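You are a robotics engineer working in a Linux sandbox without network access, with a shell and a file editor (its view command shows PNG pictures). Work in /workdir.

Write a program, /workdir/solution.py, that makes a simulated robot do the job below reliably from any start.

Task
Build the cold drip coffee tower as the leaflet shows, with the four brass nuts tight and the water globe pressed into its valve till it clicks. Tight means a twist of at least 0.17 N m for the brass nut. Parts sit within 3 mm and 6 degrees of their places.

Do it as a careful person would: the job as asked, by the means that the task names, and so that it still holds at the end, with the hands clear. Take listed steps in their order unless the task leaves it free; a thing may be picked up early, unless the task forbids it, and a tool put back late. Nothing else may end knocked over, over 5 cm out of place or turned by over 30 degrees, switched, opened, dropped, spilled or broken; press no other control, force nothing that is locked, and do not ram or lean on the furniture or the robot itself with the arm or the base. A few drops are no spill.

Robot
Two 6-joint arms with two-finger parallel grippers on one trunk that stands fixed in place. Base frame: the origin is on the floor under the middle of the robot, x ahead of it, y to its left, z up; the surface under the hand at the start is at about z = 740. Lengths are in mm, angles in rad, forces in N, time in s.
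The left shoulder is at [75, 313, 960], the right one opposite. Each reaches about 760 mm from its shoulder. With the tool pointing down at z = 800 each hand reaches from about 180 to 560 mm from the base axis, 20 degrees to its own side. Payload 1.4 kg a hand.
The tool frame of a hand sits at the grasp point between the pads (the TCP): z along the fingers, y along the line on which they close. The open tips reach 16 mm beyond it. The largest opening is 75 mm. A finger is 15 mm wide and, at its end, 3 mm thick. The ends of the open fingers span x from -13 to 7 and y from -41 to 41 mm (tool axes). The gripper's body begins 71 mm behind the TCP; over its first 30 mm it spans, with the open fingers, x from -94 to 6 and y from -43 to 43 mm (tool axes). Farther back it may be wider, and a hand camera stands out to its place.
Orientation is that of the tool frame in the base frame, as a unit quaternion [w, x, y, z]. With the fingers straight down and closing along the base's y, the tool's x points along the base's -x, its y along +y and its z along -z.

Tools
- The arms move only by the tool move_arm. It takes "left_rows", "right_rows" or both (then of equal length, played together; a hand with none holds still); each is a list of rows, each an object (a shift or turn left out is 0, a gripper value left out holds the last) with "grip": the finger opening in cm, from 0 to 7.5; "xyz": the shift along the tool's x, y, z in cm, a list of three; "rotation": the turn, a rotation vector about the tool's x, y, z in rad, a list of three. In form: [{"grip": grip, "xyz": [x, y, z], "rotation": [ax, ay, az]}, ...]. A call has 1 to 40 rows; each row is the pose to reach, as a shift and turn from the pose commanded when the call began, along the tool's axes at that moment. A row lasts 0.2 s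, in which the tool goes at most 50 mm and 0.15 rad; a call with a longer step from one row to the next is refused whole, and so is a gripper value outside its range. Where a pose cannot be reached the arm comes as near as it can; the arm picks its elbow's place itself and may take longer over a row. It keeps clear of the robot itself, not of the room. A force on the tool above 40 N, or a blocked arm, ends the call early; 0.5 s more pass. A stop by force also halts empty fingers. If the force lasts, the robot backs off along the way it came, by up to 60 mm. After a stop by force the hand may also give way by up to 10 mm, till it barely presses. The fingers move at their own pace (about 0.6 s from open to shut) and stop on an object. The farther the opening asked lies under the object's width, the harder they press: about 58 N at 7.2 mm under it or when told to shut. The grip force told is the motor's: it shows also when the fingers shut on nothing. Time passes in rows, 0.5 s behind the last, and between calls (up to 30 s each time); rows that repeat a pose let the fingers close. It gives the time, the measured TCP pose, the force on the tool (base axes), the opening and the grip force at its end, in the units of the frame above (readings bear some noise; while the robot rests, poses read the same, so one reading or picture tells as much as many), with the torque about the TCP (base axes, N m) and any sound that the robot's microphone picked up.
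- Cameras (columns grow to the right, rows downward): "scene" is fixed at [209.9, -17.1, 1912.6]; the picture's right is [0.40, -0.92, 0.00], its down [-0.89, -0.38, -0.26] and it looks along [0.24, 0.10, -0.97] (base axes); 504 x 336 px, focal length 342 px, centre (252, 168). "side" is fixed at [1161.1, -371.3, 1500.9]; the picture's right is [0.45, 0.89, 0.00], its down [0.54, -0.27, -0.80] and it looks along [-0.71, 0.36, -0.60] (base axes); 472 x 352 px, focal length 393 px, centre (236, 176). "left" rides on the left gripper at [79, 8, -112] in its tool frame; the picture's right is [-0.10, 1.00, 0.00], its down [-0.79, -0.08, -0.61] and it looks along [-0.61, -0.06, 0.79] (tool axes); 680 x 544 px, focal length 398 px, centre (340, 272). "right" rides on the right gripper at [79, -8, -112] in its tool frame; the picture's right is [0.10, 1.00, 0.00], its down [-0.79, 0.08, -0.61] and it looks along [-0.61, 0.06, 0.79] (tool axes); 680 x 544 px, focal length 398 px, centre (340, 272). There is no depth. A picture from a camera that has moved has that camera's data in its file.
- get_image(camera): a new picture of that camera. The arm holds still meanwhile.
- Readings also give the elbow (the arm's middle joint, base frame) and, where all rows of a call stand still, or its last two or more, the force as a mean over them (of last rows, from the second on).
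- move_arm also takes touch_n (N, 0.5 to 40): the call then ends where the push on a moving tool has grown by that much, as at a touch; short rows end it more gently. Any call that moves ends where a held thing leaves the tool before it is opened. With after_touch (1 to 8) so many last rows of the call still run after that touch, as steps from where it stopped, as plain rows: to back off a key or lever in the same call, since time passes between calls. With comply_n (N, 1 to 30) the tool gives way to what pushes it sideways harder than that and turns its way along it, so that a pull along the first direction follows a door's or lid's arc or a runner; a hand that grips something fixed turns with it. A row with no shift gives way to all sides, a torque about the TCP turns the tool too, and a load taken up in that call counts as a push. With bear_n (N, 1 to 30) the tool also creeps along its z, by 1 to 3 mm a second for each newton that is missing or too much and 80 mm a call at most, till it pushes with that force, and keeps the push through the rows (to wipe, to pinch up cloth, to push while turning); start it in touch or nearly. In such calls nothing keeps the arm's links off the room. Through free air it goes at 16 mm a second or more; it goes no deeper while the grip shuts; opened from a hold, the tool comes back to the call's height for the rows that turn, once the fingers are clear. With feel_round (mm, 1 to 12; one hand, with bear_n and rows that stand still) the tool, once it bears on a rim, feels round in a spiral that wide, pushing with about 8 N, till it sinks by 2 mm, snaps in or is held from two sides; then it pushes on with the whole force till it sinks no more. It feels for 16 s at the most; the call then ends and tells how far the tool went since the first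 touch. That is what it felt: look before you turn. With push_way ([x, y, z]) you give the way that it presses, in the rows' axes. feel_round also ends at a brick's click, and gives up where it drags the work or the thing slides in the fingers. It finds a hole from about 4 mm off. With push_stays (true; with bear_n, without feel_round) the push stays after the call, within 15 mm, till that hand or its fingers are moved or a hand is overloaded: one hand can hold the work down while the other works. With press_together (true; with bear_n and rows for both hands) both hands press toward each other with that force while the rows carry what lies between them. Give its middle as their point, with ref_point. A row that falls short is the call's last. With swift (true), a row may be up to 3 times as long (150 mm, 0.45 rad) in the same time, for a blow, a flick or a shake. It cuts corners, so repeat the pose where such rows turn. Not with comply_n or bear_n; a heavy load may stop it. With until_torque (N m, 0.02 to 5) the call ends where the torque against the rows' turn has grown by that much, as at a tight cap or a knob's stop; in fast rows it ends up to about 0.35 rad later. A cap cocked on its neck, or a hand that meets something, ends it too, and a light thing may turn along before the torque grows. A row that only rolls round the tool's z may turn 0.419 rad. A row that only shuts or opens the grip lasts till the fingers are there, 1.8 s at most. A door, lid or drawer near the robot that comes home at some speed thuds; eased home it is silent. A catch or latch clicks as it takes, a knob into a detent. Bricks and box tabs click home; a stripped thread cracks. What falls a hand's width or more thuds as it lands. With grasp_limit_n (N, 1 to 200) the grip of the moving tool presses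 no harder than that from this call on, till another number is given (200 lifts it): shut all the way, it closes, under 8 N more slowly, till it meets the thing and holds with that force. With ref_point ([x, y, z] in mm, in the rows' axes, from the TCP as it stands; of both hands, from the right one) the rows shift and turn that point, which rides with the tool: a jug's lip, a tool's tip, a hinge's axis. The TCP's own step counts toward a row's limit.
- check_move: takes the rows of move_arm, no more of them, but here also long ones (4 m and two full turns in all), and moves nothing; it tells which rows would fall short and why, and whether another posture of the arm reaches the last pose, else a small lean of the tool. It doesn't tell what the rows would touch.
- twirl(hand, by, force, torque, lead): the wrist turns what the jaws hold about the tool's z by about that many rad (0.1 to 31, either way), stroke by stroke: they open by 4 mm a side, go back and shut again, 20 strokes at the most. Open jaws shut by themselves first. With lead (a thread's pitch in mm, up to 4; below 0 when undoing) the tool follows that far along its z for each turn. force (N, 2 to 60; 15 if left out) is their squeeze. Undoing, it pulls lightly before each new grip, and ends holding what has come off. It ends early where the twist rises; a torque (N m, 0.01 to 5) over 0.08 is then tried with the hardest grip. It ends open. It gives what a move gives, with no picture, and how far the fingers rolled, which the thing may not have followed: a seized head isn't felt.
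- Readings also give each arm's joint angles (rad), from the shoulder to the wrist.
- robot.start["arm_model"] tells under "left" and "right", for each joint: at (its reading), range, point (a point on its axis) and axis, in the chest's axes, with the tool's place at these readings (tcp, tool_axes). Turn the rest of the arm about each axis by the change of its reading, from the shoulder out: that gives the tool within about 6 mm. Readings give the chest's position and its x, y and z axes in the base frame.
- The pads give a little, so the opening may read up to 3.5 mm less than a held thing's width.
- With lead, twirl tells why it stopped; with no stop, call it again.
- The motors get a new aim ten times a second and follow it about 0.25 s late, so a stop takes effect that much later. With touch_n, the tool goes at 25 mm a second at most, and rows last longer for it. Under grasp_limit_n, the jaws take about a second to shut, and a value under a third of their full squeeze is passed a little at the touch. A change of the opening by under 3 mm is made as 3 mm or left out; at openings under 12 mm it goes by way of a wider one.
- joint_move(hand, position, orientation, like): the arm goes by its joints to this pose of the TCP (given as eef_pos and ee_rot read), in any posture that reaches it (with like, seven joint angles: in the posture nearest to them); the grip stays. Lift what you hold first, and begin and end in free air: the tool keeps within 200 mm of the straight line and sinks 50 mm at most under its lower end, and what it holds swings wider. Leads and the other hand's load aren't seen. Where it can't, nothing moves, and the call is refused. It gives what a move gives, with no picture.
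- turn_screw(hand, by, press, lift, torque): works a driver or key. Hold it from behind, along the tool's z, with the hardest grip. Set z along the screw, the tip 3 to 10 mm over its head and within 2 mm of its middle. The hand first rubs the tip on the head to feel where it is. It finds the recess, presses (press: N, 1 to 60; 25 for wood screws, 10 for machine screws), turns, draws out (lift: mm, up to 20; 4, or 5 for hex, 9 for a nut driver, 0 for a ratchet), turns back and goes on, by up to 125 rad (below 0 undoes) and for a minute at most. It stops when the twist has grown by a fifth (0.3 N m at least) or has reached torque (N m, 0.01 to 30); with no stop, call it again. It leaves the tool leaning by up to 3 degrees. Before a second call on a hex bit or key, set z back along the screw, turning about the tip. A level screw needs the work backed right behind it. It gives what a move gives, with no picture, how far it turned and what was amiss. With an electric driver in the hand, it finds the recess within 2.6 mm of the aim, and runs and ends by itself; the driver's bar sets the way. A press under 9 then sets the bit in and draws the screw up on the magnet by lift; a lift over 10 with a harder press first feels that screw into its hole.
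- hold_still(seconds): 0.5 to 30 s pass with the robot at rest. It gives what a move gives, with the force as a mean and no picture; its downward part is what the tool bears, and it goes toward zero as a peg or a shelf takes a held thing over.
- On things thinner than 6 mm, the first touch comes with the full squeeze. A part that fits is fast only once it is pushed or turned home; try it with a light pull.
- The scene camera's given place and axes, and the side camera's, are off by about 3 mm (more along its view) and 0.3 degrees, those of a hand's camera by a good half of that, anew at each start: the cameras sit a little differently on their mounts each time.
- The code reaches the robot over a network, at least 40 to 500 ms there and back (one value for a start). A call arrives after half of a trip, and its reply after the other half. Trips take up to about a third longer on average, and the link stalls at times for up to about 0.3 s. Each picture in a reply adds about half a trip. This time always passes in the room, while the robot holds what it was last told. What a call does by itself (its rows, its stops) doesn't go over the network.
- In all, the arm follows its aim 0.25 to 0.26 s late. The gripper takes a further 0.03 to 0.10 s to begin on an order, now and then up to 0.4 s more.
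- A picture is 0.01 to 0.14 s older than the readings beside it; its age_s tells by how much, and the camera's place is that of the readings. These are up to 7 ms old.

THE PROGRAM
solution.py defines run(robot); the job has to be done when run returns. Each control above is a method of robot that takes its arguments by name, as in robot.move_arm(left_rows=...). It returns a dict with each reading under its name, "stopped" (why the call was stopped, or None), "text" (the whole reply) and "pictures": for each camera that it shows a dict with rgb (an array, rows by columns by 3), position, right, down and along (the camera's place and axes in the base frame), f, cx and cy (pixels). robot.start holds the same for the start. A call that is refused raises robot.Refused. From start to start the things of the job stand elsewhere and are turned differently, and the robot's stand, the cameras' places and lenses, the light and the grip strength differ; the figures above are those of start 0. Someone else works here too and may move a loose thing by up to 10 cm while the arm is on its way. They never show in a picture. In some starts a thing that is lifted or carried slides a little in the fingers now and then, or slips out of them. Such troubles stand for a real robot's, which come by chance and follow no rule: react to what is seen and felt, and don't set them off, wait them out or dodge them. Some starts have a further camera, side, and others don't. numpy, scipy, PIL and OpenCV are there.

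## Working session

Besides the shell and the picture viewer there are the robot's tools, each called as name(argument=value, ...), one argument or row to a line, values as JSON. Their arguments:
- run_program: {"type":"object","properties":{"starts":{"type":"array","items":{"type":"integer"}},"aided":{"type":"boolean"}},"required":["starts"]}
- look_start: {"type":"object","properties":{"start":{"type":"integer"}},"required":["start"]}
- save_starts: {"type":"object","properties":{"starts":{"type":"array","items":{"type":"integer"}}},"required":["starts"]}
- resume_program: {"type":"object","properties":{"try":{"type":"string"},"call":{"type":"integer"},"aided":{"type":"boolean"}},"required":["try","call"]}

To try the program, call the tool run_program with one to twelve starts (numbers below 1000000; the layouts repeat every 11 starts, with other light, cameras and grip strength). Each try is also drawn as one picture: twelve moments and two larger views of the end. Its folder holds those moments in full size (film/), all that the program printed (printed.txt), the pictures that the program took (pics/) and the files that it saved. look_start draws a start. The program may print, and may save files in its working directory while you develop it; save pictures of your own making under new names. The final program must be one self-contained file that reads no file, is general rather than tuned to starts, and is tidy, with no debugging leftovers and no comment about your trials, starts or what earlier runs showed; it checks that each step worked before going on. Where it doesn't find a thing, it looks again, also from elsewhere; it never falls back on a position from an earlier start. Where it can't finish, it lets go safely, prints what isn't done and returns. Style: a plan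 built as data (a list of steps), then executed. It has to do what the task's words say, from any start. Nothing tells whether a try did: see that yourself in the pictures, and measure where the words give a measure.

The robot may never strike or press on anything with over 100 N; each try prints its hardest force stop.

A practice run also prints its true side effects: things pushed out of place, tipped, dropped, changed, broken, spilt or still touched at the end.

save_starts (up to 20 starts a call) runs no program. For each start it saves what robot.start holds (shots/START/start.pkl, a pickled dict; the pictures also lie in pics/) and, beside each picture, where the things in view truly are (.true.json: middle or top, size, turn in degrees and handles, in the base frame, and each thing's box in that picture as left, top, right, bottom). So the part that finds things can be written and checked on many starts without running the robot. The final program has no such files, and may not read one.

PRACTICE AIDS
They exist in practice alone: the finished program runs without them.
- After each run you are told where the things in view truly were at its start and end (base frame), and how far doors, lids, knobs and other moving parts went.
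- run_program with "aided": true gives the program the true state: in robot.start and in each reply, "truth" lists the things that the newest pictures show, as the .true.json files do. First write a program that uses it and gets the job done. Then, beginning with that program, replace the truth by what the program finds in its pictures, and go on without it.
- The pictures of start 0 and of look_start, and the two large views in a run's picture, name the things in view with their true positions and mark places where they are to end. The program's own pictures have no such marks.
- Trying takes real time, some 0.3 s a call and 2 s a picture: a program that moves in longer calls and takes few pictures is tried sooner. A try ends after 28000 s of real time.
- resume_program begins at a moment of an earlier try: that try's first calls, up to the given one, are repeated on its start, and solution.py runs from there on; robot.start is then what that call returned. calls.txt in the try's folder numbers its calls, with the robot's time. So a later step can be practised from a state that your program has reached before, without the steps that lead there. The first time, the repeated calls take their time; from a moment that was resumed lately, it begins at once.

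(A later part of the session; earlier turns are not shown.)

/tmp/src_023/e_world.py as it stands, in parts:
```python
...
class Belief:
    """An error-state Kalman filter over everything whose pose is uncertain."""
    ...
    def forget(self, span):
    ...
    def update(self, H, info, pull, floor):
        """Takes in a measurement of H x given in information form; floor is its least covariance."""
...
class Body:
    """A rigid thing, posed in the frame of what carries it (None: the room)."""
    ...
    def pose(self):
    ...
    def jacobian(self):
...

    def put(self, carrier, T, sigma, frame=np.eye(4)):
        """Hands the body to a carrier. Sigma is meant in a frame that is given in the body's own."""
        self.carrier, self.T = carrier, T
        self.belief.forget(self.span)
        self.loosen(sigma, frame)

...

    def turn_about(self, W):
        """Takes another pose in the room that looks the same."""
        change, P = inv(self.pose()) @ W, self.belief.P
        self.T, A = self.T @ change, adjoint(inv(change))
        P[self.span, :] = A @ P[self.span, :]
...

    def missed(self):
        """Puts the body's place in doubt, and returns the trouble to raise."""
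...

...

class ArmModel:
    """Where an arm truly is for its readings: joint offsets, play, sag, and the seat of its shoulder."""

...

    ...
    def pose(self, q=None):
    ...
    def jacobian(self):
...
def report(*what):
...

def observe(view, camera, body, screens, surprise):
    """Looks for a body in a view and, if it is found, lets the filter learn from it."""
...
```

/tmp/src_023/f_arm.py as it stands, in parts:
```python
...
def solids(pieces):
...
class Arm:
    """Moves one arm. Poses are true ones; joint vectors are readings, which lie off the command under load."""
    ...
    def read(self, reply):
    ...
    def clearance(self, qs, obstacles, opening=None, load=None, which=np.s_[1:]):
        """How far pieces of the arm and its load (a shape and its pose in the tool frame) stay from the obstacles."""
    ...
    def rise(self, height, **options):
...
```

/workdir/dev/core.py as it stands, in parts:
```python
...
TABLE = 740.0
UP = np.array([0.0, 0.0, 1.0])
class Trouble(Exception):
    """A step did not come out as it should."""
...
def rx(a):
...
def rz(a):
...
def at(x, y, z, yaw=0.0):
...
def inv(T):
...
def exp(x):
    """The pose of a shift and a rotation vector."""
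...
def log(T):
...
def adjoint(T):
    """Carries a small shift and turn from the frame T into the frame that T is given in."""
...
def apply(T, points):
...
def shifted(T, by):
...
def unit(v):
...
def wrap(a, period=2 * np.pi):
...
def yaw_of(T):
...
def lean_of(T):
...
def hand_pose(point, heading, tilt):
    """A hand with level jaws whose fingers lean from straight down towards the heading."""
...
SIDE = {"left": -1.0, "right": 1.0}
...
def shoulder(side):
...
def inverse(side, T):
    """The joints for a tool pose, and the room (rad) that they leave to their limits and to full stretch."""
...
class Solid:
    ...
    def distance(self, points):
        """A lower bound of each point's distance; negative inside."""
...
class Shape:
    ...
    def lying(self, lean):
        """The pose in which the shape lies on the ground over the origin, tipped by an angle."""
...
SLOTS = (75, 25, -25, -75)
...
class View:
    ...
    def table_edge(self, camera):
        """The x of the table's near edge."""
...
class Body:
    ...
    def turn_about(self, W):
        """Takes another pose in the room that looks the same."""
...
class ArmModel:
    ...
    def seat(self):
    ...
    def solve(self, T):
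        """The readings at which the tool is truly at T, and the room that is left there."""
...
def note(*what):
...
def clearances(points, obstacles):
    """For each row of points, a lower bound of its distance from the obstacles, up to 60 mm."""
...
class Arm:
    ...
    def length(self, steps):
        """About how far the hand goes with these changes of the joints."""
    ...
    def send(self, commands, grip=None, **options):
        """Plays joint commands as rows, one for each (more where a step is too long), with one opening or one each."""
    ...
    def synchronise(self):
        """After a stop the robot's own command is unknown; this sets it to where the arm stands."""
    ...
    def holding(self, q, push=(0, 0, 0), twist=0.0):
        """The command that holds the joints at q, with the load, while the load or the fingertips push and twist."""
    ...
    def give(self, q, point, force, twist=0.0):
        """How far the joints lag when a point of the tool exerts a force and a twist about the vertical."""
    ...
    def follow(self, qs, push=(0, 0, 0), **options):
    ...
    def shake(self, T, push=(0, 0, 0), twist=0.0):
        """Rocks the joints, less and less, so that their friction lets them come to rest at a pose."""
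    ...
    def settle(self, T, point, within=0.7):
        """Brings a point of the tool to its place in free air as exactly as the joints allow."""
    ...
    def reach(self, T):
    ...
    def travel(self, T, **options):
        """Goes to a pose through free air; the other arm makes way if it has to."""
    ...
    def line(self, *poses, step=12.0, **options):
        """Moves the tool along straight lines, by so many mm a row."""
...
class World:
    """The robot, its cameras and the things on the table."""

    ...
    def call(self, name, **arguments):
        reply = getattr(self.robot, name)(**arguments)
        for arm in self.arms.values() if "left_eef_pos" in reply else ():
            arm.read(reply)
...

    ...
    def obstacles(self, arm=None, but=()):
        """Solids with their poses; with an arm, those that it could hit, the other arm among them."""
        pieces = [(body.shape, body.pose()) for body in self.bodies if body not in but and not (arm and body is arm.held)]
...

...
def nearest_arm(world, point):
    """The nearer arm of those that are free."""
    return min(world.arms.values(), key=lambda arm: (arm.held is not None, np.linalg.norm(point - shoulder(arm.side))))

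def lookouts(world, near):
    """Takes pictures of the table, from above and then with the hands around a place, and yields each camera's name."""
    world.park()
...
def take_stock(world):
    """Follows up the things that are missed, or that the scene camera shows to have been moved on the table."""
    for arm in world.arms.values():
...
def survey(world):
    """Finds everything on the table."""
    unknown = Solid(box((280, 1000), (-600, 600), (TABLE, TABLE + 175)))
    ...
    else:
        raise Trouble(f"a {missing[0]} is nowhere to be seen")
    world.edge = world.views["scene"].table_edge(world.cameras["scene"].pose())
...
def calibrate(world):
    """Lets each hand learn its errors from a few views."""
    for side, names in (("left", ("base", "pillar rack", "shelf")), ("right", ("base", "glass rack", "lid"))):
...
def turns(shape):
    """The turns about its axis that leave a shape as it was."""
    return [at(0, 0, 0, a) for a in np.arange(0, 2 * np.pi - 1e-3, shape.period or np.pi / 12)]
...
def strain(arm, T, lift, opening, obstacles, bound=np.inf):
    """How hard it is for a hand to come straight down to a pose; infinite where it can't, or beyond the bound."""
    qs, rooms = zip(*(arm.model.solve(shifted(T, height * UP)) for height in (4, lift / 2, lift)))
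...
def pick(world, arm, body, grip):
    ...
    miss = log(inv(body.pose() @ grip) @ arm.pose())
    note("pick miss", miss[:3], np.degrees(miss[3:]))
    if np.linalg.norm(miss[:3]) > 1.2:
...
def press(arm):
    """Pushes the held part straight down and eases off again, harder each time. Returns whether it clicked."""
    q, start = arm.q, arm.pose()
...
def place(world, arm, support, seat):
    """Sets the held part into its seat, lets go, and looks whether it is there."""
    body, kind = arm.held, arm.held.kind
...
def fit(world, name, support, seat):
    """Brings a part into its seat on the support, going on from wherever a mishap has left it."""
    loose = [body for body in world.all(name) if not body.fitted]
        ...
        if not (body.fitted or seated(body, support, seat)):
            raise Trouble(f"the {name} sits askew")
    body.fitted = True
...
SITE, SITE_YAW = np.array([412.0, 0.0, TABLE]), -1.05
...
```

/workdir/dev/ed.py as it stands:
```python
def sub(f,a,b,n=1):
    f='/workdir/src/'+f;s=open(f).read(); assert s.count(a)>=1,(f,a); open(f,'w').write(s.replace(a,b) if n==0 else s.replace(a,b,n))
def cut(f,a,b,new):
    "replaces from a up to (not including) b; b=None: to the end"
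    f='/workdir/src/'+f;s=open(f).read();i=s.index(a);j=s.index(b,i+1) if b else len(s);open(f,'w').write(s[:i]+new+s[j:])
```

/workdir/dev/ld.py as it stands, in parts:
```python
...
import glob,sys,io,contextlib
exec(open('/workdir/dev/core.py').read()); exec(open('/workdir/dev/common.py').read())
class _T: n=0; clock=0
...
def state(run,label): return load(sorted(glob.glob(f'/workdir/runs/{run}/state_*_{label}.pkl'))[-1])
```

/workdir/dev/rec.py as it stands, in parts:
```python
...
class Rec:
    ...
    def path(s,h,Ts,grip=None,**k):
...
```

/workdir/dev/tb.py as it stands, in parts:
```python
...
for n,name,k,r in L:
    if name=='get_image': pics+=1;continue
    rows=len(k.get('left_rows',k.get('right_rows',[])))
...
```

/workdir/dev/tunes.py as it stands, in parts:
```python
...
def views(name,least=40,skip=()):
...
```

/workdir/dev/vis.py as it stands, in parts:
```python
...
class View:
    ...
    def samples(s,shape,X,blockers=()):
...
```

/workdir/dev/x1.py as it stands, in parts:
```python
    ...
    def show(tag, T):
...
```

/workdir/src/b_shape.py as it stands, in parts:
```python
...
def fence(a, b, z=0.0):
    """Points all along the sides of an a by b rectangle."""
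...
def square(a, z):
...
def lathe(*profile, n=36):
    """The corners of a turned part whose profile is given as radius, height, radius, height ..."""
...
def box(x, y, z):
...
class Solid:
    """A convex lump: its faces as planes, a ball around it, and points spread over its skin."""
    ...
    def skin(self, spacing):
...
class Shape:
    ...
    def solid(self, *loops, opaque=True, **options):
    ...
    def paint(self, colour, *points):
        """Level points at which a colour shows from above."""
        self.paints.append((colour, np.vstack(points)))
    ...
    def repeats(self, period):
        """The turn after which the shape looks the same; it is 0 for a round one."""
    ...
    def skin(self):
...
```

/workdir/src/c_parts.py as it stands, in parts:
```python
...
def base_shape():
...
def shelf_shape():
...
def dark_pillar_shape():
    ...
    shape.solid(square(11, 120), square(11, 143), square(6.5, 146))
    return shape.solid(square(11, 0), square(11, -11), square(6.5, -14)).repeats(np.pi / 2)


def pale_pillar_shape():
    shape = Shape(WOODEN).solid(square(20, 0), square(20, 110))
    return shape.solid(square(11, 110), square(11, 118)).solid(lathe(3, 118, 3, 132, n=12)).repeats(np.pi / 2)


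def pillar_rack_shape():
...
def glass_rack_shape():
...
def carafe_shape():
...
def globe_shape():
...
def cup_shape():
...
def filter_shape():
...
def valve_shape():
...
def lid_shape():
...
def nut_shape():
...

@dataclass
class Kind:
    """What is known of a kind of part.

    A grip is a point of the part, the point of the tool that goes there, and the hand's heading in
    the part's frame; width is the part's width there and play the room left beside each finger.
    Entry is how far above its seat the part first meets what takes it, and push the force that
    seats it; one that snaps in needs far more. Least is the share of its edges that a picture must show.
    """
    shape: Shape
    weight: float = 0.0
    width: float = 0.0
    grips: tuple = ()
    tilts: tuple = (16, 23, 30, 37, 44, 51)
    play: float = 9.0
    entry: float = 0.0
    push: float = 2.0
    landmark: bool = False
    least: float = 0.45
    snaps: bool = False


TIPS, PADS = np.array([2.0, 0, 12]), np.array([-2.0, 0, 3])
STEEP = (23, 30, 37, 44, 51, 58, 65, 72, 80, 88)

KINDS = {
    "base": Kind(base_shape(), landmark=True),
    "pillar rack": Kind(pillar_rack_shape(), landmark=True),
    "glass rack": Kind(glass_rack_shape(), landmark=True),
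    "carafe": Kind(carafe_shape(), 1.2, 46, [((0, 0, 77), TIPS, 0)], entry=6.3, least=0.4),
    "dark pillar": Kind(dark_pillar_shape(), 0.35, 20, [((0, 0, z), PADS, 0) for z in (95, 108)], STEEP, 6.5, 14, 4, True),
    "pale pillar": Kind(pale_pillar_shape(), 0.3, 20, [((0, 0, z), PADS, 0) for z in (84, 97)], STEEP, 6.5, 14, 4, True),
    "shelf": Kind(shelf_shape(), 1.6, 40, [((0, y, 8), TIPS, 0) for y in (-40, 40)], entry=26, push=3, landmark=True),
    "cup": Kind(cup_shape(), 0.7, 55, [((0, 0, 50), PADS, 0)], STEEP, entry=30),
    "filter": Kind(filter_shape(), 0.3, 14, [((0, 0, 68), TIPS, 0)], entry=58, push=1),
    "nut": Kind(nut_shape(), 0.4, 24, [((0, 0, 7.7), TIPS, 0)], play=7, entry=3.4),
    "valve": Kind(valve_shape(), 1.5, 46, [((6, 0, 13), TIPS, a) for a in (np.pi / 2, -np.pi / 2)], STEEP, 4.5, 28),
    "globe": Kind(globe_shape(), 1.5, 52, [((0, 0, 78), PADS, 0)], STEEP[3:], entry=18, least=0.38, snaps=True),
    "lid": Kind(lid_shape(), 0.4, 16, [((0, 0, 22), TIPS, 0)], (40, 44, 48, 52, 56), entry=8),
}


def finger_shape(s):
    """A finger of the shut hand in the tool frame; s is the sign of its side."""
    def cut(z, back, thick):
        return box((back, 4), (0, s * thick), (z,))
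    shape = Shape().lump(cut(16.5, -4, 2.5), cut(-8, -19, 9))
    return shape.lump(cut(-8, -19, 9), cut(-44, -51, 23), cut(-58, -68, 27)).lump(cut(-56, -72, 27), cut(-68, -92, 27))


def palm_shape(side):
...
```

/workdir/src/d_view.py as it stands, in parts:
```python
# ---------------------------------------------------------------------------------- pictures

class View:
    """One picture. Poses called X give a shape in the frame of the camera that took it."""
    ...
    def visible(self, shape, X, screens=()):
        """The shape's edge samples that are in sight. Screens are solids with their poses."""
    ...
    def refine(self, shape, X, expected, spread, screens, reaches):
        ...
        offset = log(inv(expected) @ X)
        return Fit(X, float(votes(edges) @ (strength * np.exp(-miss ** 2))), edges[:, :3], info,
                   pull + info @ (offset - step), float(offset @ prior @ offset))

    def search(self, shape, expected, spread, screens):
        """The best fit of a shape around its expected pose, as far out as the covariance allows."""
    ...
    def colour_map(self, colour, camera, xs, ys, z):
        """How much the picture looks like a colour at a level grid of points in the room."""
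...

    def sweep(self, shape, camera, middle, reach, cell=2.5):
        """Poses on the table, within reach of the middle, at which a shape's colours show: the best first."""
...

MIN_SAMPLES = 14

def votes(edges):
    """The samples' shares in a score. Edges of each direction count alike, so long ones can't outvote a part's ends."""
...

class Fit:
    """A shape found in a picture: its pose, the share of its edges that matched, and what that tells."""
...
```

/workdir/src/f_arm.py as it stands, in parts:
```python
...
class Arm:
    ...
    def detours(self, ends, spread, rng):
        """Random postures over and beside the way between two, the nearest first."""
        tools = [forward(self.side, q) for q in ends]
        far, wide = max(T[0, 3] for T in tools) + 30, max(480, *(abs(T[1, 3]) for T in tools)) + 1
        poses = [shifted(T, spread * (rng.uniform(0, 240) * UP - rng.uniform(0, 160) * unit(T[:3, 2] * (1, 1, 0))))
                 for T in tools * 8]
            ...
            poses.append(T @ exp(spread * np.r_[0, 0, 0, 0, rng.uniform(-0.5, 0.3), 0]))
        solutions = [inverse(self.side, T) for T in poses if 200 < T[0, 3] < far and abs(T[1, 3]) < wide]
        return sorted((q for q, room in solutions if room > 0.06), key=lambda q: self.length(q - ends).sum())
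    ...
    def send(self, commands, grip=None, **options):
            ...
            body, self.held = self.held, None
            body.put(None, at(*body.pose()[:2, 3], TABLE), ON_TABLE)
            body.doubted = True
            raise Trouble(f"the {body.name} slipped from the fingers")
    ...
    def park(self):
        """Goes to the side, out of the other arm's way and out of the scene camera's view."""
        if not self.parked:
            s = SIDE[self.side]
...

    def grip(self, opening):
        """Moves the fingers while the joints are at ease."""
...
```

```bash
cd /workdir/dev; cat > /tmp/e1.py <<'E'
import sys; sys.path.insert(0,'/workdir/dev')
from ed import *
# ---- filter
cut('e_world.py','    def put(self, carrier, T, sigma','    def turn_about','''    def put(self, carrier, T, sigma, frame=None):
        """Hands the body to a carrier, with a fresh spread."""
        self.carrier, self.T = carrier, T
        self.belief.forget(self.span)
        self.loosen(sigma, frame)

    def loosen(self, sigma, frame=None):
        """Adds doubt along the room's axes, or along those of a frame that is given in the body's own."""
        frame = pose(self.pose()[:3, :3].T, 0) if frame is None else frame
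        self.belief.loosen(self.span, adjoint(frame) * sigma)

''')
cut('e_world.py','    def missed(self):','class ArmModel','''
class Part(Body):
    """A thing on the table. It keeps the grips that were tried on it and the place from which it was last taken."""

    def __init__(self, belief, name, carrier, T, sigma):
        super().__init__(belief, name, KINDS[name].shape, carrier, T, sigma)
        self.kind, self.fitted, self.doubted, self.tried, self.home = KINDS[name], False, False, [], None

    def points(self):
        return apply(self.pose(), self.shape.skin())

    def middle(self):
        points = self.points()
        return (points.min(0) + points.max(0)) / 2

    def root(self):
        """The lowest part of the stack that this one is in."""
        return self.carrier.root() if isinstance(self.carrier, Part) else self

    def missed(self):
        """Puts the part's place in doubt, and returns the trouble to raise."""
        self.doubted = self.root().doubted = True
        return Trouble(f"the {self.name} is not where it should be")


''')
cut('e_world.py','def observe(view, camera',None,'')
s=open('/workdir/src/e_world.py').read().rstrip()+'\n';open('/workdir/src/e_world.py','w').write(s)
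# ---- view
sub('d_view.py','''        return Fit(X, float(votes(edges) @ (strength * np.exp(-miss ** 2))), edges[:, :3], info,
                   pull + info @ (offset - step), float(offset @ prior @ offset))''','''        return Fit(X, votes(edges) @ (strength * np.exp(-miss ** 2)), edges[:, :3], info,
                   pull + info @ (offset - step), prior @ offset, offset @ prior @ offset)''')
cut('d_view.py','    def sweep(self','MIN_SAMPLES = 14','''    def sweep(self, shape, camera, middle, reach, level=TABLE, cell=2.5):
        """Places on a level, within reach of the middle, at which a shape's colours show: merits and poses."""
        paints = [(colour, points) for colour, points in shape.paints if colour != "table" or level == TABLE]
        rim = int(max(np.linalg.norm(points[:, :2], axis=1).max() for _, points in paints) / cell) + 2
        xs, ys = (m + cell * np.arange(-int(r / cell) - rim, int(r / cell) + rim + 1) for m, r in zip(middle, reach))
        layers = [self.colour_map(colour, camera, xs, ys, level + points[0, 2]) for colour, points in paints]
        n, m = len(xs) - 2 * rim, len(ys) - 2 * rim
        best, turns = np.zeros((n, m)), np.zeros((n, m))
        for yaw in np.arange(72 if shape.period else 1) * np.pi / 36:
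            merit = 1.0
            for layer, (_, points) in zip(layers, paints):
                cells = np.round((points @ rz(yaw).T)[:, :2] / cell).astype(int) + rim
                merit = merit * sum(layer[i:i + n, j:j + m] for i, j in cells) / len(cells)
            turns[merit > best] = yaw
            best = np.maximum(best, merit)
        best = best ** (1 / len(layers))
        peaks = np.argwhere((best == cv2.dilate(best, np.ones((11, 11)))) & (best > (0.6 if level == TABLE else 0.72)))
        return [(best[i, j], at(xs[i + rim], ys[j + rim], level, turns[i, j])) for i, j in peaks]


''')
cut('d_view.py','class Fit:',None,'''@dataclass
class Fit:
    """A shape found in a picture.

    Score is the share of its edges that matched, and points are their samples. Info and pull are what
    they tell, in information form. Tug and surprise measure the way from the expected pose by its spread.
    """
    X: np.ndarray
    score: float
    points: np.ndarray
    info: np.ndarray
    pull: np.ndarray
    tug: np.ndarray
    surprise: float
''')
# ---- parts
sub('c_parts.py','''    return shape.solid(square(11, 0), square(11, -11), square(6.5, -14)).repeats(np.pi / 2)''','''    shape.solid(square(11, 0), square(11, -11), square(6.5, -14))
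    return shape.paint("brown", fence(96, 8, 18)).paint("table", fence(184, 46, 4)).repeats(np.pi / 2)''')
sub('c_parts.py','''    return shape.solid(square(11, 110), square(11, 118)).solid(lathe(3, 118, 3, 132, n=12)).repeats(np.pi / 2)''','''    shape.solid(square(11, 110), square(11, 118)).solid(lathe(3, 118, 3, 132, n=12))
    return shape.paint("wood", fence(84, 8, 18)).paint("table", fence(156, 46, 4)).repeats(np.pi / 2)''')
sub('b_shape.py','"""Level points at which a colour shows from above."""','"""Level points at which a colour shows from above while the shape rests on the table."""')
sub('c_parts.py','''    Entry is how far above its seat the part first meets what takes it, and push the force that
    seats it; one that snaps in needs far more. Least is the share of its edges that a picture must show.
    """''','''    Tilts are the hand's, in degrees from the part's axis, and rests the leans in which the part can lie.
    Entry is how far above its seat the part first meets what takes it, and push the force that seats
    it; one that snaps in needs far more. A soft arm makes a part that touches creep outward, so it is
    aimed short by its lead. Least is the share of its edges that a picture must show.
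    """''')
sub('c_parts.py','''    landmark: bool = False
    least: float = 0.45
    snaps: bool = False
''','''    lead: float = 0.0
    rests: tuple = (0,)
    landmark: bool = False
    least: float = 0.45
    snaps: bool = False
''')
cut('c_parts.py','TIPS, PADS =','def finger_shape','''TIPS, PADS = np.array([2.0, 0, 12]), np.array([-2.0, 0, 3])
STEEP = (23, 30, 37, 44, 51, 58, 65, 72, 80, 88)


def pillar_kind(shape, weight, height, lead):
    grips = [((0, 0, height), PADS, 0), ((0, 0, height + 12), PADS, 0), ((0, 0, height), TIPS, 0)]
    return Kind(shape, weight, 20, grips, STEEP + (100, -80), 6.5, 14, 4, lead, (np.pi / 2,), landmark=True)


KINDS = {
    "base": Kind(base_shape(), landmark=True),
    "pillar rack": Kind(pillar_rack_shape(), landmark=True),
    "glass rack": Kind(glass_rack_shape(), landmark=True, least=0.4),
    "carafe": Kind(carafe_shape(), 1.2, 46, [((0, 0, 74), TIPS, 0)], entry=6.3, least=0.4),
    "dark pillar": pillar_kind(dark_pillar_shape(), 0.35, 91, 1.3),
    "pale pillar": pillar_kind(pale_pillar_shape(), 0.3, 80, 0.6),
    "shelf": Kind(shelf_shape(), 1.6, 40, [((0, y, 7), TIPS, 0) for y in (-40, 40)], entry=26, push=3, landmark=True),
    "cup": Kind(cup_shape(), 0.7, 55, [((0, 0, z), PADS, 0) for z in (30, 50)], STEEP, entry=30),
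    "filter": Kind(filter_shape(), 0.3, 14, [((0, 0, 68), tip, 0) for tip in ((TIPS + PADS) / 2, TIPS)], entry=58, push=1),
    "nut": Kind(nut_shape(), 0.4, 24, [((0, 0, 7.7), TIPS, 0)], STEEP[:6] + (16, -43, 100, -80, 147, -133), 7, 3.4,
                rests=(0, np.pi / 2, 2.67, np.pi)),
    "valve": Kind(valve_shape(), 1.5, 46, [((6, 0, 13), TIPS, a) for a in (np.pi / 2, -np.pi / 2)], STEEP, 4.5, 28),
    "globe": Kind(globe_shape(), 1.5, 52, [((0, 0, 77), PADS, 0)], STEEP[3:], entry=18, least=0.38, snaps=True),
    "lid": Kind(lid_shape(), 0.4, 16, [((0, 0, 22), TIPS, 0)], (40, 44, 48, 52, 56), entry=8),
}


''')
# ---- arm
sub('f_arm.py','''        """Random postures over and beside the way between two, the nearest first."""''','''        """Random postures over and beside the way between two, the nearest first. A load stays over the table."""''')
sub('f_arm.py','''        far, wide = max(T[0, 3] for T in tools) + 30, max(480, *(abs(T[1, 3]) for T in tools)) + 1
''','''        near, far = self.world.edge + 35 if self.held else 200, max(T[0, 3] for T in tools) + 30
        wide = max(480, *(abs(T[1, 3]) for T in tools)) + 1
''')
sub('f_arm.py','if 200 < T[0, 3] < far and','if near < T[0, 3] < far and')
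sub('f_arm.py','''            body.put(None, at(*body.pose()[:2, 3], TABLE), ON_TABLE)
''','''            body.put(None, at(*body.middle()[:2], TABLE, yaw_of(body.pose())), ON_TABLE)
''')
sub('f_arm.py','''        """Goes to the side, out of the other arm's way and out of the scene camera's view."""
        if not self.parked:''','''        """Takes an empty hand to the side, out of the other arm's way and out of the scene camera's view."""
        if not (self.parked or self.held):''')
sub('f_arm.py','''    def grip(self, opening):''','''    def back_off(self):
        """After a mishap, renews the hold on a load, or else frees the fingers from whatever they are at."""
        if self.held:
            self.grip(0)
        elif self.clearance([self.q], self.world.obstacles(self), which=np.s_[4:])[0] < 12:
            self.grip(self.opening + 12)
            self.rise(25, step=6)

    def grip(self, opening):''')
E
python3 /tmp/e1.py
cat > /workdir/src/g_room.py <<'E'


# ---------------------------------------------------------------------------------- the room

# Spreads of a shift and a turn.
ON_TABLE = np.array([9, 9, 0.15, 0.001, 0.001, 0.06])
FALLEN = np.array([9, 9, 0.7, 0.02, 0.02, 0.22])
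LEANING = np.array([9, 9, 7, 0.1, 0.1, 0.06])
NUDGED = np.array([0.7, 0.7, 0, 0, 0, 0.005])
SEATED = np.array([0.5, 0.5, 0.4, 0.004, 0.004, 0.01])
ASKEW = np.array([3, 3, 5, 0.05, 0.05, 0.05])
IN_RACK = np.array([0.5, 0.5, 0.2, 0.006, 0.006, 0.02])
IN_HAND = np.array([0.8, 0.4, 0.8, 0.008, 0.02, 0.008])
SLID = np.array([0.8, 0.8, 1.6, 0.022, 0.022, 0.008])
FLOOR = np.diag(np.square([0.12, 0.12, 0.12, 0.001, 0.001, 0.001]))


class World:
    """The robot, its cameras and the things on the table."""

    def __init__(self, robot):
        self.robot, self.belief, self.parts, self.mishaps = robot, Belief(), [], 0
        self.arms = {side: Arm(self, side) for side in SIDE}
        self.views = {name: View(picture) for name, picture in robot.start["pictures"].items()}
        self.cameras = {name: self.arms[name].camera if name in SIDE else
                        Body(self.belief, name, None, None, view.place, [3, 3, 5] + [0.005] * 3)
                        for name, view in self.views.items()}
        self.table = Solid(box((-200, 1500), (-1200, 1200), (TABLE - 300, TABLE)))
        self.furniture = [self.table, Solid(box((-100, 115), (-420, 420), (TABLE, 1010)))]
        self.edge = None
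        for arm in self.arms.values():
            arm.read(robot.start)

    def call(self, name, **arguments):
        reply = getattr(self.robot, name)(**arguments)
        for arm in self.arms.values() if "left_eef_pos" in reply else ():
            arm.read(reply)
        return reply

    def add(self, name, carrier, T, sigma):
        self.parts.append(Part(self.belief, name, carrier, T, sigma))
        return self.parts[-1]

    def all(self, *names):
        return [part for part in self.parts if part.name in names]

    def other(self, arm):
        return next(other for other in self.arms.values() if other is not arm)

    def loaded_arm(self):
        return next((arm for arm in self.arms.values() if arm.held), None)

    def park(self):
        for arm in sorted(self.arms.values(), key=lambda arm: -arm.pose()[2, 3]):
            arm.park()

    def obstacles(self, arm=None, but=()):
        """Solids with their poses; with an arm, those that it could hit, the other arm among them."""
        pieces = [(part.shape, part.pose()) for part in self.parts if part not in but and not (arm and part is arm.held)]
        pieces += self.other(arm).pieces() if arm else []
        return [(solid, np.eye(4)) for solid in self.furniture if solid not in but] + solids(pieces)

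    def screens(self, camera, part, arms=None):
        """What may hide a part from a camera at this pose; arms, if given, are their pieces."""
        pieces = [(other.shape, other.pose()) for other in self.parts if other is not part]
        pieces += arms or [piece for arm in self.arms.values() for piece in arm.pieces()]
        back = inv(camera)
        middle = apply(back, part.middle())
        size = np.linalg.norm(part.points() - part.middle(), axis=1).max() + 40
        screens = [(solid, back @ T) for solid, T in solids(pieces) if solid.opaque]
        points = np.array([apply(T, solid.middle) for solid, T in screens])
        shares = np.clip(points @ middle / (middle @ middle), 0, 1)
        apart = np.linalg.norm(points - np.outer(shares, middle), axis=1) - shares * size
        return [screen for screen, gap in zip(screens, apart) if gap < screen[0].radius]

    def in_sight(self, name, part, camera=None, arms=None):
        """The points along a part's edges that a camera should see."""
        camera = self.cameras[name].pose() if camera is None else camera
        edges = self.views[name].visible(part.shape, inv(camera) @ part.pose(), self.screens(camera, part, arms))
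        return apply(part.pose(), edges[:, :3])

    def picture(self, name):
        self.views[name] = View(self.call("get_image", camera=name)["pictures"][name], self.views[name])

    def seek(self, name, part):
        """Looks for a part in a camera's last picture. Returns the fit, if any, and how it depends on the filter's state."""
        camera, W = self.cameras[name], part.pose()
        H = adjoint(inv(W)) @ (part.jacobian() - camera.jacobian())
        screens = self.screens(camera.pose(), part)
        fit = self.views[name].search(part.shape, inv(camera.pose()) @ W, H @ self.belief.P @ H.T + FLOOR, screens)
        report(self.views[name], camera, part, fit, screens)
        return (fit if fit and fit.score >= part.kind.least and fit.surprise < 40 else None), H

    def observe(self, name, part, least=0.0):
        """Looks for a part in a camera's last picture and lets the filter learn from it. Returns whether it was found."""
        fit, H = self.seek(name, part)
        if not fit or fit.score < least:
            return False
        ray = fit.points.mean(0) - inv(fit.X)[:3, 3]
        size = np.sqrt(np.linalg.eigvalsh(np.cov(fit.points.T))[1] + 1)
        depth = np.r_[ray * np.linalg.norm(ray) / self.views[name].f * 0.15 / size, 0, 0, 0]
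        share = min(1.0, 60 / len(fit.points))
        self.belief.update(H, fit.info * share, fit.pull * share, FLOOR + np.outer(depth, depth))
        return True

    def look(self, name, *wanted):
        """Takes a picture, gets its bearings from the large things in it, and returns the parts that it found."""
        self.picture(name)
        marks = [part for part in self.parts if part.kind.landmark and part not in wanted
                 and not part.root().doubted and not part.doubted and not isinstance(part.carrier, ArmModel)]
        marks = sorted(((len(self.in_sight(name, part)), part) for part in marks), key=lambda mark: -mark[0])
        return [part for count, part in marks[:5] if count > 60 and self.observe(name, part, 0.52)] + \
               [part for part in wanted if self.observe(name, part)]

    def likeliest(self, name, part, guesses):
        """Tries rival guesses at a part's place on a camera's last picture, and returns them bettered, the best first.

        A guess is its score so far, a carrier, a pose on it, and that pose's spread.
        """
        before, tried = (part.carrier, part.T, self.belief.P.copy()), []
        for score, carrier, T, sigma in guesses:
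            part.put(carrier, T, sigma)
            fit = self.seek(name, part)[0]
            if fit:
                score, T = score + fit.score - 0.004 * fit.surprise, T @ exp(self.belief.P[part.span, part.span] @ fit.tug)
            tried.append((score, carrier, T, sigma))
        part.carrier, part.T, self.belief.P = before
        return sorted(tried, key=lambda guess: -guess[0])
E
```

```text
(no output)
```

```bash
cat > /workdir/src/h_find.py <<'E'


# ---------------------------------------------------------------------------- finding things

LOOSE = ["base", "pillar rack", "glass rack", "shelf", "shelf", "carafe", "lid", "filter", "nut", "nut", "nut", "nut"]
RACKS = {"pillar rack": [(name, (x, y, 19)) for name, y in (("dark pillar", -25), ("pale pillar", 25)) for x in SLOTS],
         "glass rack": [("cup", (-85, 0, 40)), ("valve", (-5, 0, 40)), ("globe", (80, 0, 40))]}


def apart(a, b):
    """The level distance between two points."""
    return np.linalg.norm(a[:2] - b[:2])


def worth(world, arm, q, groups, point, radius):
    """How well a hand's camera sees each of these groups of parts around a point, with the joints at q."""
    camera, arms = arm.model.pose(q) @ arm.camera.T, world.other(arm).pieces() + arm.pieces(q)
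    seen = [sum(np.sum(cdist([point], world.in_sight(arm.side, part, camera, arms)) < radius) for part in group)
            for group in groups]
    return np.prod(np.add(seen, 1.0) ** (1 / max(len(seen), 1))) / max(np.linalg.norm(camera[:3, 3] - point), 200)


def face(world, arm, groups, point, radius=200, avoid=(), anew=False):
    """Brings a hand's camera to where it sees groups of parts around a point well. Returns whether there is such a place."""
    obstacles, lens = world.obstacles(arm) + list(avoid), world.views[arm.side]
    radial = np.arctan2(*(point - shoulder(arm.side))[1::-1])
    rng, choices = np.random.default_rng(world.mishaps), []
    for k in range(1200):
        T = hand_pose((0, 0, 0), radial + rng.uniform(-0.9, 0.9), rng.uniform(0, 1.3))
        ray = unit(np.r_[(rng.uniform((140, 70), (540, 200)) - lens.centre) / lens.f, 1])
        T = shifted(T, point - apply(T @ arm.camera.T, ray * rng.uniform(220, 400)))
        q, room = arm.model.solve(T)
        if room > 0.15 and T[0, 3] > 200 and arm.length(q - arm.q) > 120 * anew and arm.clearance([q], obstacles)[0] > 52:
            choices.append((worth(world, arm, q, groups, point, radius) / (1 + np.linalg.norm(q - arm.q) / 6), k, T))
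            if len(choices) == 25:
                break
    stay = not anew and arm.clearance([arm.q], obstacles)[0] > 35
    if choices and not (stay and worth(world, arm, arm.q, groups, point, radius) > 0.8 * max(choices)[0]):
        arm.travel(max(choices)[2])
    return bool(choices)


def nearest_arm(world, point):
    """The nearer arm of those that are free."""
    return min(world.arms.values(), key=lambda arm: (arm.held is not None, apart(point, shoulder(arm.side))))


def lookouts(world, near):
    """Takes pictures of the table, from above and then with the hands around a place, and yields each camera's name."""
    world.park()
    for name in sorted(set(world.cameras) - set(SIDE)):
        world.picture(name)
        yield name
    for spot in sorted(box((380, 580), (-420, -140, 140, 420), (TABLE,)), key=lambda spot: apart(spot, near)):
        arm = nearest_arm(world, spot)
        if face(world, arm, [], spot, anew=True):
            world.look(arm.side)
            yield arm.side


def candidates(world, camera, shape, but=(), tops=()):
    """Places on the table, or on these tops, where a shape's colours show and no known thing is: the best first."""
    view, eye = world.views[camera], world.cameras[camera].pose()
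    found = view.sweep(shape, eye, (570, 0), (310, 580))
    for top in tops:
        slab, W = top.shape.solids[0], top.pose()
        found += [(merit, T) for merit, T in view.sweep(shape, eye, W[:2, 3], (125, 125), apply(W, slab.hull.points)[:, 2].max())
                  if slab.distance(apply(inv(W), T[:3, 3] - 3 * UP)) < 0]
    taken = world.obstacles(but=[*but, *world.furniture])
    return [T for _, T in sorted(found, key=lambda place: -place[0]) if clearances(apply(T, [[8 * UP]]), taken)[0] > 5]


def rests(part, T):
    """Guesses at how a part lies at a place: in one of its rests, or else leaning on something."""
    shape, guesses = part.shape, []
    for lean in part.kind.rests:
        tipped = 0 < lean < np.pi
        for yaw in np.arange(0, 2 * np.pi, np.pi if shape.period else np.pi / 4) if tipped else [0]:
            guesses.append((-0.12 * (lean > 0), None, T @ at(0, 0, 0, yaw) @ shape.lying(lean), FALLEN if tipped else ON_TABLE))
    return guesses + [(-0.25, None, shifted(T, 8 * UP), LEANING) for _, _, T, _ in guesses[:2] if shape.period]


def places(world, part):
    """Goes looking for a missed part, and yields rival guesses for each place where it may be."""
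    last, middle, stack = part.pose(), part.middle(), [other for other in world.parts if other.root() is part]
    tops = world.all("shelf", "base", *RACKS) if part.name == "nut" else []
    unmoved = [(0, part.carrier, part.T, ASKEW if part.carrier else ON_TABLE)]
    if part.carrier:
        yield unmoved
    for count, camera in enumerate(lookouts(world, middle)):
        found = candidates(world, camera, part.shape, [part, *stack], tops) if part.shape.paints else []
        for T in sorted(found[:6], key=lambda T: apart(T[:3, 3], middle))[:3]:
            turn = yaw_of(inv(last) @ T)
            yield rests(part, T @ at(0, 0, 0, wrap(turn, part.shape.period) - turn) if stack[1:] else T)
        if count == 0 and not part.carrier:
            yield unmoved + rests(part, at(*middle[:2], TABLE, yaw_of(last)))


def confirm(world, part, guesses):
    """Looks at a place from two sides and takes the best of the guesses at how a part is there. Returns whether it holds."""
    part.put(*guesses[0][1:])
    arm = nearest_arm(world, part.middle())
    for anew in (False, True):
        if face(world, arm, [[part]], part.middle(), anew=anew):
            world.look(arm.side)
            guesses = world.likeliest(arm.side, part, guesses)[:8]
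            part.put(*guesses[0][1:])
    note("confirm", part.name, part.middle(), np.degrees(lean_of(part.pose())), [round(float(g[0]), 2) for g in guesses[:4]])
    part.doubted = guesses[0][0] < 1.6 * part.kind.least
    if not part.doubted:
        world.observe(arm.side, part)
    return not part.doubted


def refind(world, part):
    last = part.carrier, part.T, ASKEW if part.carrier else ON_TABLE
    for guesses in places(world, part):
        if confirm(world, part, guesses):
            part.fitted &= part.carrier is last[0]
            return
        part.put(*last)
    raise Trouble(f"the {part.name} is nowhere to be seen")


def take_stock(world):
    """Follows up the things that are missed, or that the scene camera shows to have been moved on the table."""
    for arm in world.arms.values():
        arm.back_off()
    world.park()
    world.picture("scene")
    for part in world.parts:
        if part.carrier is None and not any(other.carrier is part for other in world.parts) and part.name not in RACKS:
            found = candidates(world, "scene", part.shape, [part])
            part.doubted |= 18 < min((apart(T[:3, 3], part.middle()) for T in found), default=0) < 130
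    for part in world.parts:
        if part.doubted:
            refind(world, part)


def survey(world):
    """Finds everything on the table."""
    unknown = Solid(box((280, 1000), (-600, 600), (TABLE, TABLE + 175)))
    world.furniture[2:] = [unknown]
    missing = list((Counter(LOOSE) - Counter(part.name for part in world.parts)).elements())
    for camera in lookouts(world, SITE):
        for name in list(missing):
            for T in candidates(world, camera, KINDS[name].shape)[:1]:
                part = world.add(name, None, T, ON_TABLE)
                for rider, spot in RACKS.get(name, ()):
                    world.add(rider, part, at(*spot), IN_RACK)
                world.observe(camera, part)
                part.loosen(ON_TABLE * (0.7 if name in RACKS else 0.2))
                missing.remove(name)
        if not missing:
            break
    else:
        raise Trouble(f"a {missing[0]} is nowhere to be seen")
    world.edge = world.views["scene"].table_edge(world.cameras["scene"].pose())
    behind = max(shelf.points()[:, 0].max() for shelf in world.all("shelf")) + 15
    leaflet = np.vstack([box((behind, 1100), (80, 600), (TABLE,)), box((behind + 90, 1100), (80, 600), (1050,))])
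    world.furniture[2:] = [Solid(leaflet)]


def calibrate(world):
    """Lets each hand learn its errors from a few views."""
    for side, names in (("left", ("base", "pillar rack", "shelf")), ("right", ("base", "glass rack", "lid"))):
        arm = world.arms[side]
        for name in names:
            mark = world.all(name)[0]
            face(world, arm, [[mark]], mark.middle())
            small = [part for part in world.parts if not part.kind.landmark and len(world.in_sight(side, part)) > 30]
            mark.doubted |= mark not in world.look(side, *dict.fromkeys([mark, *small]))
        arm.park()
    take_stock(world)
E
cat > /workdir/src/i_hand.py <<'E'


# ------------------------------------------------------------------- picking up and putting down

def turns(shape):
    """The turns about its axis that leave a shape as it was."""
    return [at(0, 0, 0, a) for a in np.arange(0, 2 * np.pi - 1e-3, shape.period or np.pi / 12)]


def headroom(part, W, grip):
    """How far a hand must rise from its grip on a part at a pose, be it to clear the part or to unseat it."""
    return max(apply(W, part.shape.skin())[:, 2].max() - (W @ grip)[2, 3] + 20, part.kind.entry + 14)


def strain(arm, T, lift, opening, obstacles, bound=np.inf):
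    """How hard it is for a hand to come straight down to a pose; infinite where it can't, or beyond the bound."""
    qs, rooms = zip(*(arm.model.solve(shifted(T, height * UP)) for height in (4, lift / 2, lift)))
    cost = 0.08 / max(min(rooms), 1e-3) + 0.4 * (qs[0][4] - np.pi / 2) ** 2 + 0.15 * qs[0][5] ** 2
    if min(rooms) < 0.07 or cost > bound:
        return np.inf
    fingers = arm.clearance(qs[:2], obstacles, opening, which=np.s_[4:]).min()
    rest = arm.clearance(qs, obstacles, which=np.s_[1:4]).min()
    return cost + max(3 / fingers - 0.6, 0) + max(8 / rest - 0.3, 0) if fingers > 2 and rest > 5 else np.inf


def easiest(arm, part, W, grip, obstacles, pressing=False):
    """The least strain of a grip on a part at a pose, and the like turn of the part that has it.

    For pressing, the wrist should give little.
    """
    symmetries, lift = turns(part.shape), headroom(part, W, grip)
    best, solutions = (np.inf, 0), [inverse(arm.side, W @ turn @ grip) for turn in symmetries]
    for k in sorted(range(len(solutions)), key=lambda k: -solutions[k][1]):
        (q, room), T = solutions[k], W @ symmetries[k] @ grip
        if room > 0 and abs(T[2, 1]) < 0.25:
            extra = 5 * abs(T[2, 1]) + (np.abs(arm.give(q, TIPS, 120 * UP)).max() if pressing else 0)
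            best = min(best, (extra + strain(arm, T, lift, part.kind.opening, obstacles, best[0] - extra), k))
    return best[0], symmetries[best[1]]


def choose_grip(world, part, start, seat):
    """The cost, arm and tool pose (in the part's frame) that best suit a part both at its start and at its seat."""
    kind, obstacles, best = part.kind, world.obstacles(but=[part]), (np.inf, None, None)
    for (rank, (point, tip, heading)), arm, tilt in itertools.product(enumerate(kind.grips), world.arms.values(), kind.tilts):
        grip = hand_pose(point, heading, np.radians(tilt)) @ at(*-tip)
        cost = kind.choosy * rank + 0.005 * abs(tilt) + 0.4 * sum(side == arm.side and np.allclose(G[2], grip[2]) for side, G in part.tried)
        for W, pressing in ((seat, kind.snaps), (start, False)):
            more, turn = easiest(arm, part, W, grip, obstacles, pressing) if cost < best[0] else (np.inf, None)
            cost += more
        best = (cost, arm, turn @ grip) if cost < best[0] else best
    return best


def pick(world, arm, part, grip):
    kind, lift = part.kind, headroom(part, part.pose(), grip)
    note("fit", part.name, arm.side, 0.0, np.degrees(np.arccos(-grip[2, 2])), grip[:3, 3])
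    part.tried.append((arm.side, grip))
    arm.travel(shifted(part.pose() @ grip, lift * UP), grip=kind.opening)
    part.loosen(NUDGED)
    if part not in world.look(arm.side, part):
        raise part.missed()
    arm.line(shifted(part.pose() @ grip, 18 * UP), step=7)
    world.look(arm.side, part)
    arm.line(part.pose() @ grip, step=4)
    miss = log(inv(part.pose() @ grip) @ arm.pose())
    note("pick miss", miss[:3], np.degrees(miss[3:]))
    if np.linalg.norm(miss[:3]) > 1.2:
        arm.settle(part.pose() @ grip, TIPS, 1.0)
    arm.grip(0)
    miss = log(inv(part.pose() @ grip) @ arm.pose())
    note("closed", arm.opening, miss[:3], np.degrees(miss[3:]))
    if not -5 < arm.opening - kind.width < 3:
        arm.grip(kind.opening)
        arm.rise(lift)
        raise part.missed()
    grip, part.home = grip @ exp(miss * (1, 0, 1, 0, 1, 0)), (part.carrier, part.T)
    part.put(arm.model, inv(grip), IN_HAND, grip)
    arm.held = part
    arm.rise(min(lift, kind.entry + 26), step=4)
    note("lifted", arm.opening, arm.force)


def slides(arm):
    """Guesses at the held part's pose: as it was, or slid down. A shelf is held off its middle, so it tips instead."""
    part = arm.held
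    if part.name == "shelf":
        side = np.sign(inv(part.T)[1, 3])
        poses = [part.T @ pose(rx(side * a), (0, side * 60, 0)) @ at(0, -side * 60, 0) for a in np.arange(0, 0.22, 0.05)]
    else:
        poses = [shifted(part.T, -way * arm.pose()[2, :3]) for way in range(0, 28, 4)]
    return [(-0.05 * (k > 0), arm.model, T, SLID) for k, T in enumerate(poses)]


def watch(world, arm, guides, both=True):
    """Looks at the held part and the parts that guide it, with its own hand's camera and with the other's. Returns what is seen."""
    part = arm.held
    seen = world.look(arm.side, *guides)
    score, *guess = world.likeliest(arm.side, part, slides(arm))[0]
    change = log(inv(part.T) @ guess[1])
    if score > 0 and (np.linalg.norm(change[:3]) > 3 or np.linalg.norm(change[3:]) > 0.05):
        note("SLID", part.name, score, change[:3], np.degrees(change[3:]), arm.opening)
        part.put(*guess)
    part.loosen(0.3 * IN_HAND, inv(part.T))
    seen += [part] * world.observe(arm.side, part)
    return seen + (world.look(world.other(arm).side, *guides, part) if guides and both else [])


def placed(support, seat):
    return support.pose() @ seat if support else seat


class Approach:
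    """Brings the part that an arm holds to a seat on a support (None: in the room)."""

    def __init__(self, world, arm, support, seat):
        self.world, self.arm, self.support, self.seat, self.part, self.kind = world, arm, support, seat, arm.held, arm.held.kind
        skin = self.part.shape.skin()
        self.foot, self.radius = skin[:, 2].min() * UP, 45 + np.linalg.norm(skin[:, :2], axis=1).max()
        self.mouth = apply(placed(support, seat), self.foot + self.kind.entry * UP)
        self.guides = [other for other in world.parts if support and other.root() is support.root()
                       and cdist([self.mouth], other.points()).min() < self.radius - 25]

    def goal(self, height=0.0):
        """The tool's pose with the part so high over its seat."""
        T = placed(self.support, self.seat) @ inv(self.part.T)
        return shifted(T, height * UP - self.kind.lead * min(height / self.kind.entry, 1) * unit(T[:3, 2] * (1, 1, 0)))

    def miss(self, height=0.0):
        """How far the part's foot is from where it should be at that height."""
        foot = apply(self.part.T, self.foot)
        return apply(self.arm.pose(), foot) - apply(self.goal(height), foot)

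    def orient(self):
        """Chooses the easiest of the like ways in which the part fits. Returns whether there is any."""
        cost, turn = easiest(self.arm, self.part, placed(self.support, self.seat), inv(self.part.T),
                             self.world.obstacles(but=[self.part]), self.kind.snaps)
        self.part.turn_about(self.part.pose() @ inv(turn))
        return cost < np.inf

    def align(self):
        """Holds the part just over the place where it enters."""
        world, arm, part, above = self.world, self.arm, self.part, self.kind.entry + 5
        arm.travel(self.goal(min(headroom(part, placed(self.support, self.seat), inv(part.T)), self.kind.entry + 26)))
        seen = watch(world, arm, self.guides, both=False)
        if self.guides:
            other = world.other(arm)
            face(world, other, [[part], self.guides], self.mouth, self.radius, solids(arm.pieces(arm.reach(self.goal()))))
            seen += world.look(other.side, *self.guides, part)
            if not set(seen) & set(self.guides):
                raise self.support.root().missed()
        arm.line(self.goal(above), step=4)
        arm.settle(self.goal(above), apply(part.T, self.foot))
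        for _ in range(3 if self.guides else 0):
            if part not in watch(world, arm, self.guides):
                raise Trouble(f"the {part.name} can't be made out in the hand")
            off = np.linalg.norm(self.miss(above) * (1, 1, 0.4))
            note("aligned", self.miss(above))
            if off > 1:
                arm.settle(self.goal(above), apply(part.T, self.foot))
            if off < 2.5:
                break

    def lower(self):
        """Lowers the part, first just into its seat and then home, rocking it where it sticks. Returns how far it stays above."""
        arm, kind = self.arm, self.kind
        for height, enough in [(kind.entry - 6, 3)] * (kind.entry > 10) + [(0, 1.2)]:
            arm.line(self.goal(height), step=2.5)
            for force in kind.push * np.array([0.5, 1, 1, 1.5, 1.5]):
                before = self.miss(height)[2]
                note("gap", self.miss(height), height, arm.force)
                if height and before < enough:
                    break
                arm.shake(self.goal(height + max(before - 2, 0)), -force * UP)
                if self.miss(height)[2] < enough or (force >= kind.push and self.miss(height)[2] > before - 0.4):
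                    break
            if self.miss(height)[2] > 4:
                break
        gap = self.miss()[2]
        note("gap", self.miss(), "end", arm.force)
        arm.send([arm.holding(arm.q)] * 2)
        return min(gap, self.miss()[2])

    def release(self):
        arm, part = self.arm, self.part
        lift = headroom(part, part.pose(), inv(part.T))
        part.put(self.support, self.seat, SEATED if self.support else ON_TABLE / 4)
        arm.held = None
        arm.grip(self.kind.opening)
        arm.rise(min(lift, part.points()[:, 2].max() - arm.pose()[2, 3] + 20), step=6)


def press(arm):
    """Pushes the held part straight down and eases off again, harder each time. Returns whether it clicked."""
    q, start = arm.q, arm.pose()
    for force in range(16, 45, 4):
        ramp = np.linspace(arm.holding(q), arm.holding(q, -force * UP), force // 4 + 2)
        reply = arm.send([*ramp, ramp[-1], ramp[-1], *ramp[::-1]])
        note("press", force, arm.force, arm.torque, (arm.pose() - start)[:3, 3], np.degrees(log(inv(start) @ arm.pose())[3:]), arm.opening, reply.get("heard"), arm.give(q, TIPS, -force * UP))
        if reply["stopped"]:
            arm.synchronise()
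            arm.follow([q])
        if any(sound in reply.get("heard", "") for sound in ("snap", "click")):
            return True
    return False


def seated(part, support, seat):
    miss = log(inv(seat) @ part.T)
    return part.carrier is support and np.linalg.norm(miss[:3]) < 3 and np.linalg.norm(miss[3:]) < 0.09


def place(world, arm, support, seat):
    """Sets the held part into its seat, lets go, and looks whether it is there."""
    way, part, kind = Approach(world, arm, support, seat), arm.held, arm.held.kind
    if not way.orient():
        put_down(world, arm, *part.home)
        raise Trouble(f"the {part.name} can't be set in as it is held")
    way.align()
    slack = min(3, 0.65 * kind.entry)
    home = -2.5 < way.lower() < slack
    if not home:
        part.loosen(SLID)
        watch(world, arm, way.guides)
        note("not home?", way.miss())
        home = -3 < way.miss()[2] < slack and apart(way.miss(), 0 * UP) < 4
    if not home or kind.snaps and not press(arm):
        arm.rise(kind.entry + 10 - min(way.miss()[2], kind.entry), step=4)
        raise Trouble(f"the {part.name} does not go home")
    part.fitted = kind.snaps
    way.release()
    part.loosen(2.5 * SEATED * (1, 1, 2, 1, 1, 1))
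    if part not in world.look(arm.side, part) + world.look(world.other(arm).side, part):
        raise part.missed()
    miss = log(inv(seat) @ part.T)
    note("placed", part.name, miss[:3], np.degrees(miss[3:]))


def put_down(world, arm, carrier, T):
    """Lets go of the held part at a place where it does not have to fit exactly."""
    way = Approach(world, arm, carrier, T)
    note("put down")
    way.orient()
    way.align()
    way.lower()
    way.part.doubted = True
    way.release()


def free_spots(world, part, lane):
    """Bare spots of the table with room for a part, clear of the lane and apart from each other: the nearest ones."""
    camera, xs, ys = world.cameras["scene"].pose(), np.arange(world.edge + 50, 560, 10), np.arange(-540, 540, 10.0)
    bare = cv2.blur(world.views["scene"].colour_map("table", camera, xs, ys, TABLE), (7, 7)) > 0.6
    spots = np.array([(xs[i], ys[j], TABLE) for i, j in np.argwhere(bare)])
    size, chosen = max(np.ptp(part.shape.skin(), axis=0).max() / 2, 40), []
    room = clearances(spots[:, None] + lathe(size, 5, size / 2, 5, n=12), world.obstacles(but=[part, world.table]) + lane)
    for spot in sorted(spots[room > 15], key=functools.partial(apart, part.middle())):
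        chosen += [spot] * all(apart(spot, other) > 20 + 15 * len(chosen) for other in chosen)
    return chosen[:7]


def set_aside(world, part, seat=None, lane=()):
    """Moves a part to a free spot, turning it as near to upright as one grip can, and handy for its seat."""
    spots = free_spots(world, part, list(lane))
    for lean, spare in itertools.product(part.kind.rests[:2], (0, 0.17)):
        choices = []
        for spot, yaw in itertools.product(spots, np.arange(4) * np.pi / 2 if lean else [0]):
            T = at(*spot, yaw)
            cost, arm, grip = choose_grip(world, part, part.pose(), T @ part.shape.lying(lean + spare))
            if cost < np.inf:
                onward = 0 if seat is None else choose_grip(world, part, T @ part.shape.lying(lean), seat)[0]
                choices.append((cost + min(onward, 6) + apart(spot, part.middle()) / 250, arm, grip, T))
        if choices:
            _, arm, grip, T = min(choices, key=lambda choice: choice[0])
            note("aside", arm.side, T[:3, 3], yaw_of(T), lean, spare)
            pick(world, arm, part, grip)
            part.home = None, T @ part.shape.lying(lean + spare)
            put_down(world, arm, *part.home)
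            if not confirm(world, part, rests(part, T)):
                raise part.missed()
            return
    raise Trouble(f"no grip can move the {part.name}")


def fetch(world, parts, seat):
    """Picks up the one of these parts that is easiest to bring to a seat, if need be by way of the table. Returns the arm."""
    for _ in range(4):
        parts = sorted(parts, key=lambda part: apart(part.middle(), seat[:3, 3]) + 300 * lean_of(part.pose()))
        (cost, arm, grip), part = min(((choose_grip(world, part, part.pose(), seat), part) for part in parts[:2]),
                                      key=lambda choice: choice[0][0])
        if cost < np.inf:
            pick(world, arm, part, grip)
            return arm
        set_aside(world, part, seat)
    raise Trouble(f"no grip takes the {part.name} to its place")


def fit(world, name, support, seat):
    """Brings a part into its seat on the support, going on from wherever a mishap has left it."""
    loose = [part for part in world.all(name) if not part.fitted]
    part = next((part for part in world.all(name) if part.carrier is support and np.linalg.norm((part.T - seat)[:3, 3]) < 40), None)
    if not (part and (part.fitted or seated(part, support, seat) and not part.kind.snaps)):
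        arm = world.loaded_arm() or fetch(world, [part] if part else loose, support.pose() @ seat)
        part = arm.held
        place(world, arm, support, seat)
        if not (part.fitted or seated(part, support, seat)):
            raise Trouble(f"the {name} sits askew")
    part.fitted = True
    return part
E
```

```text
(no output)
```

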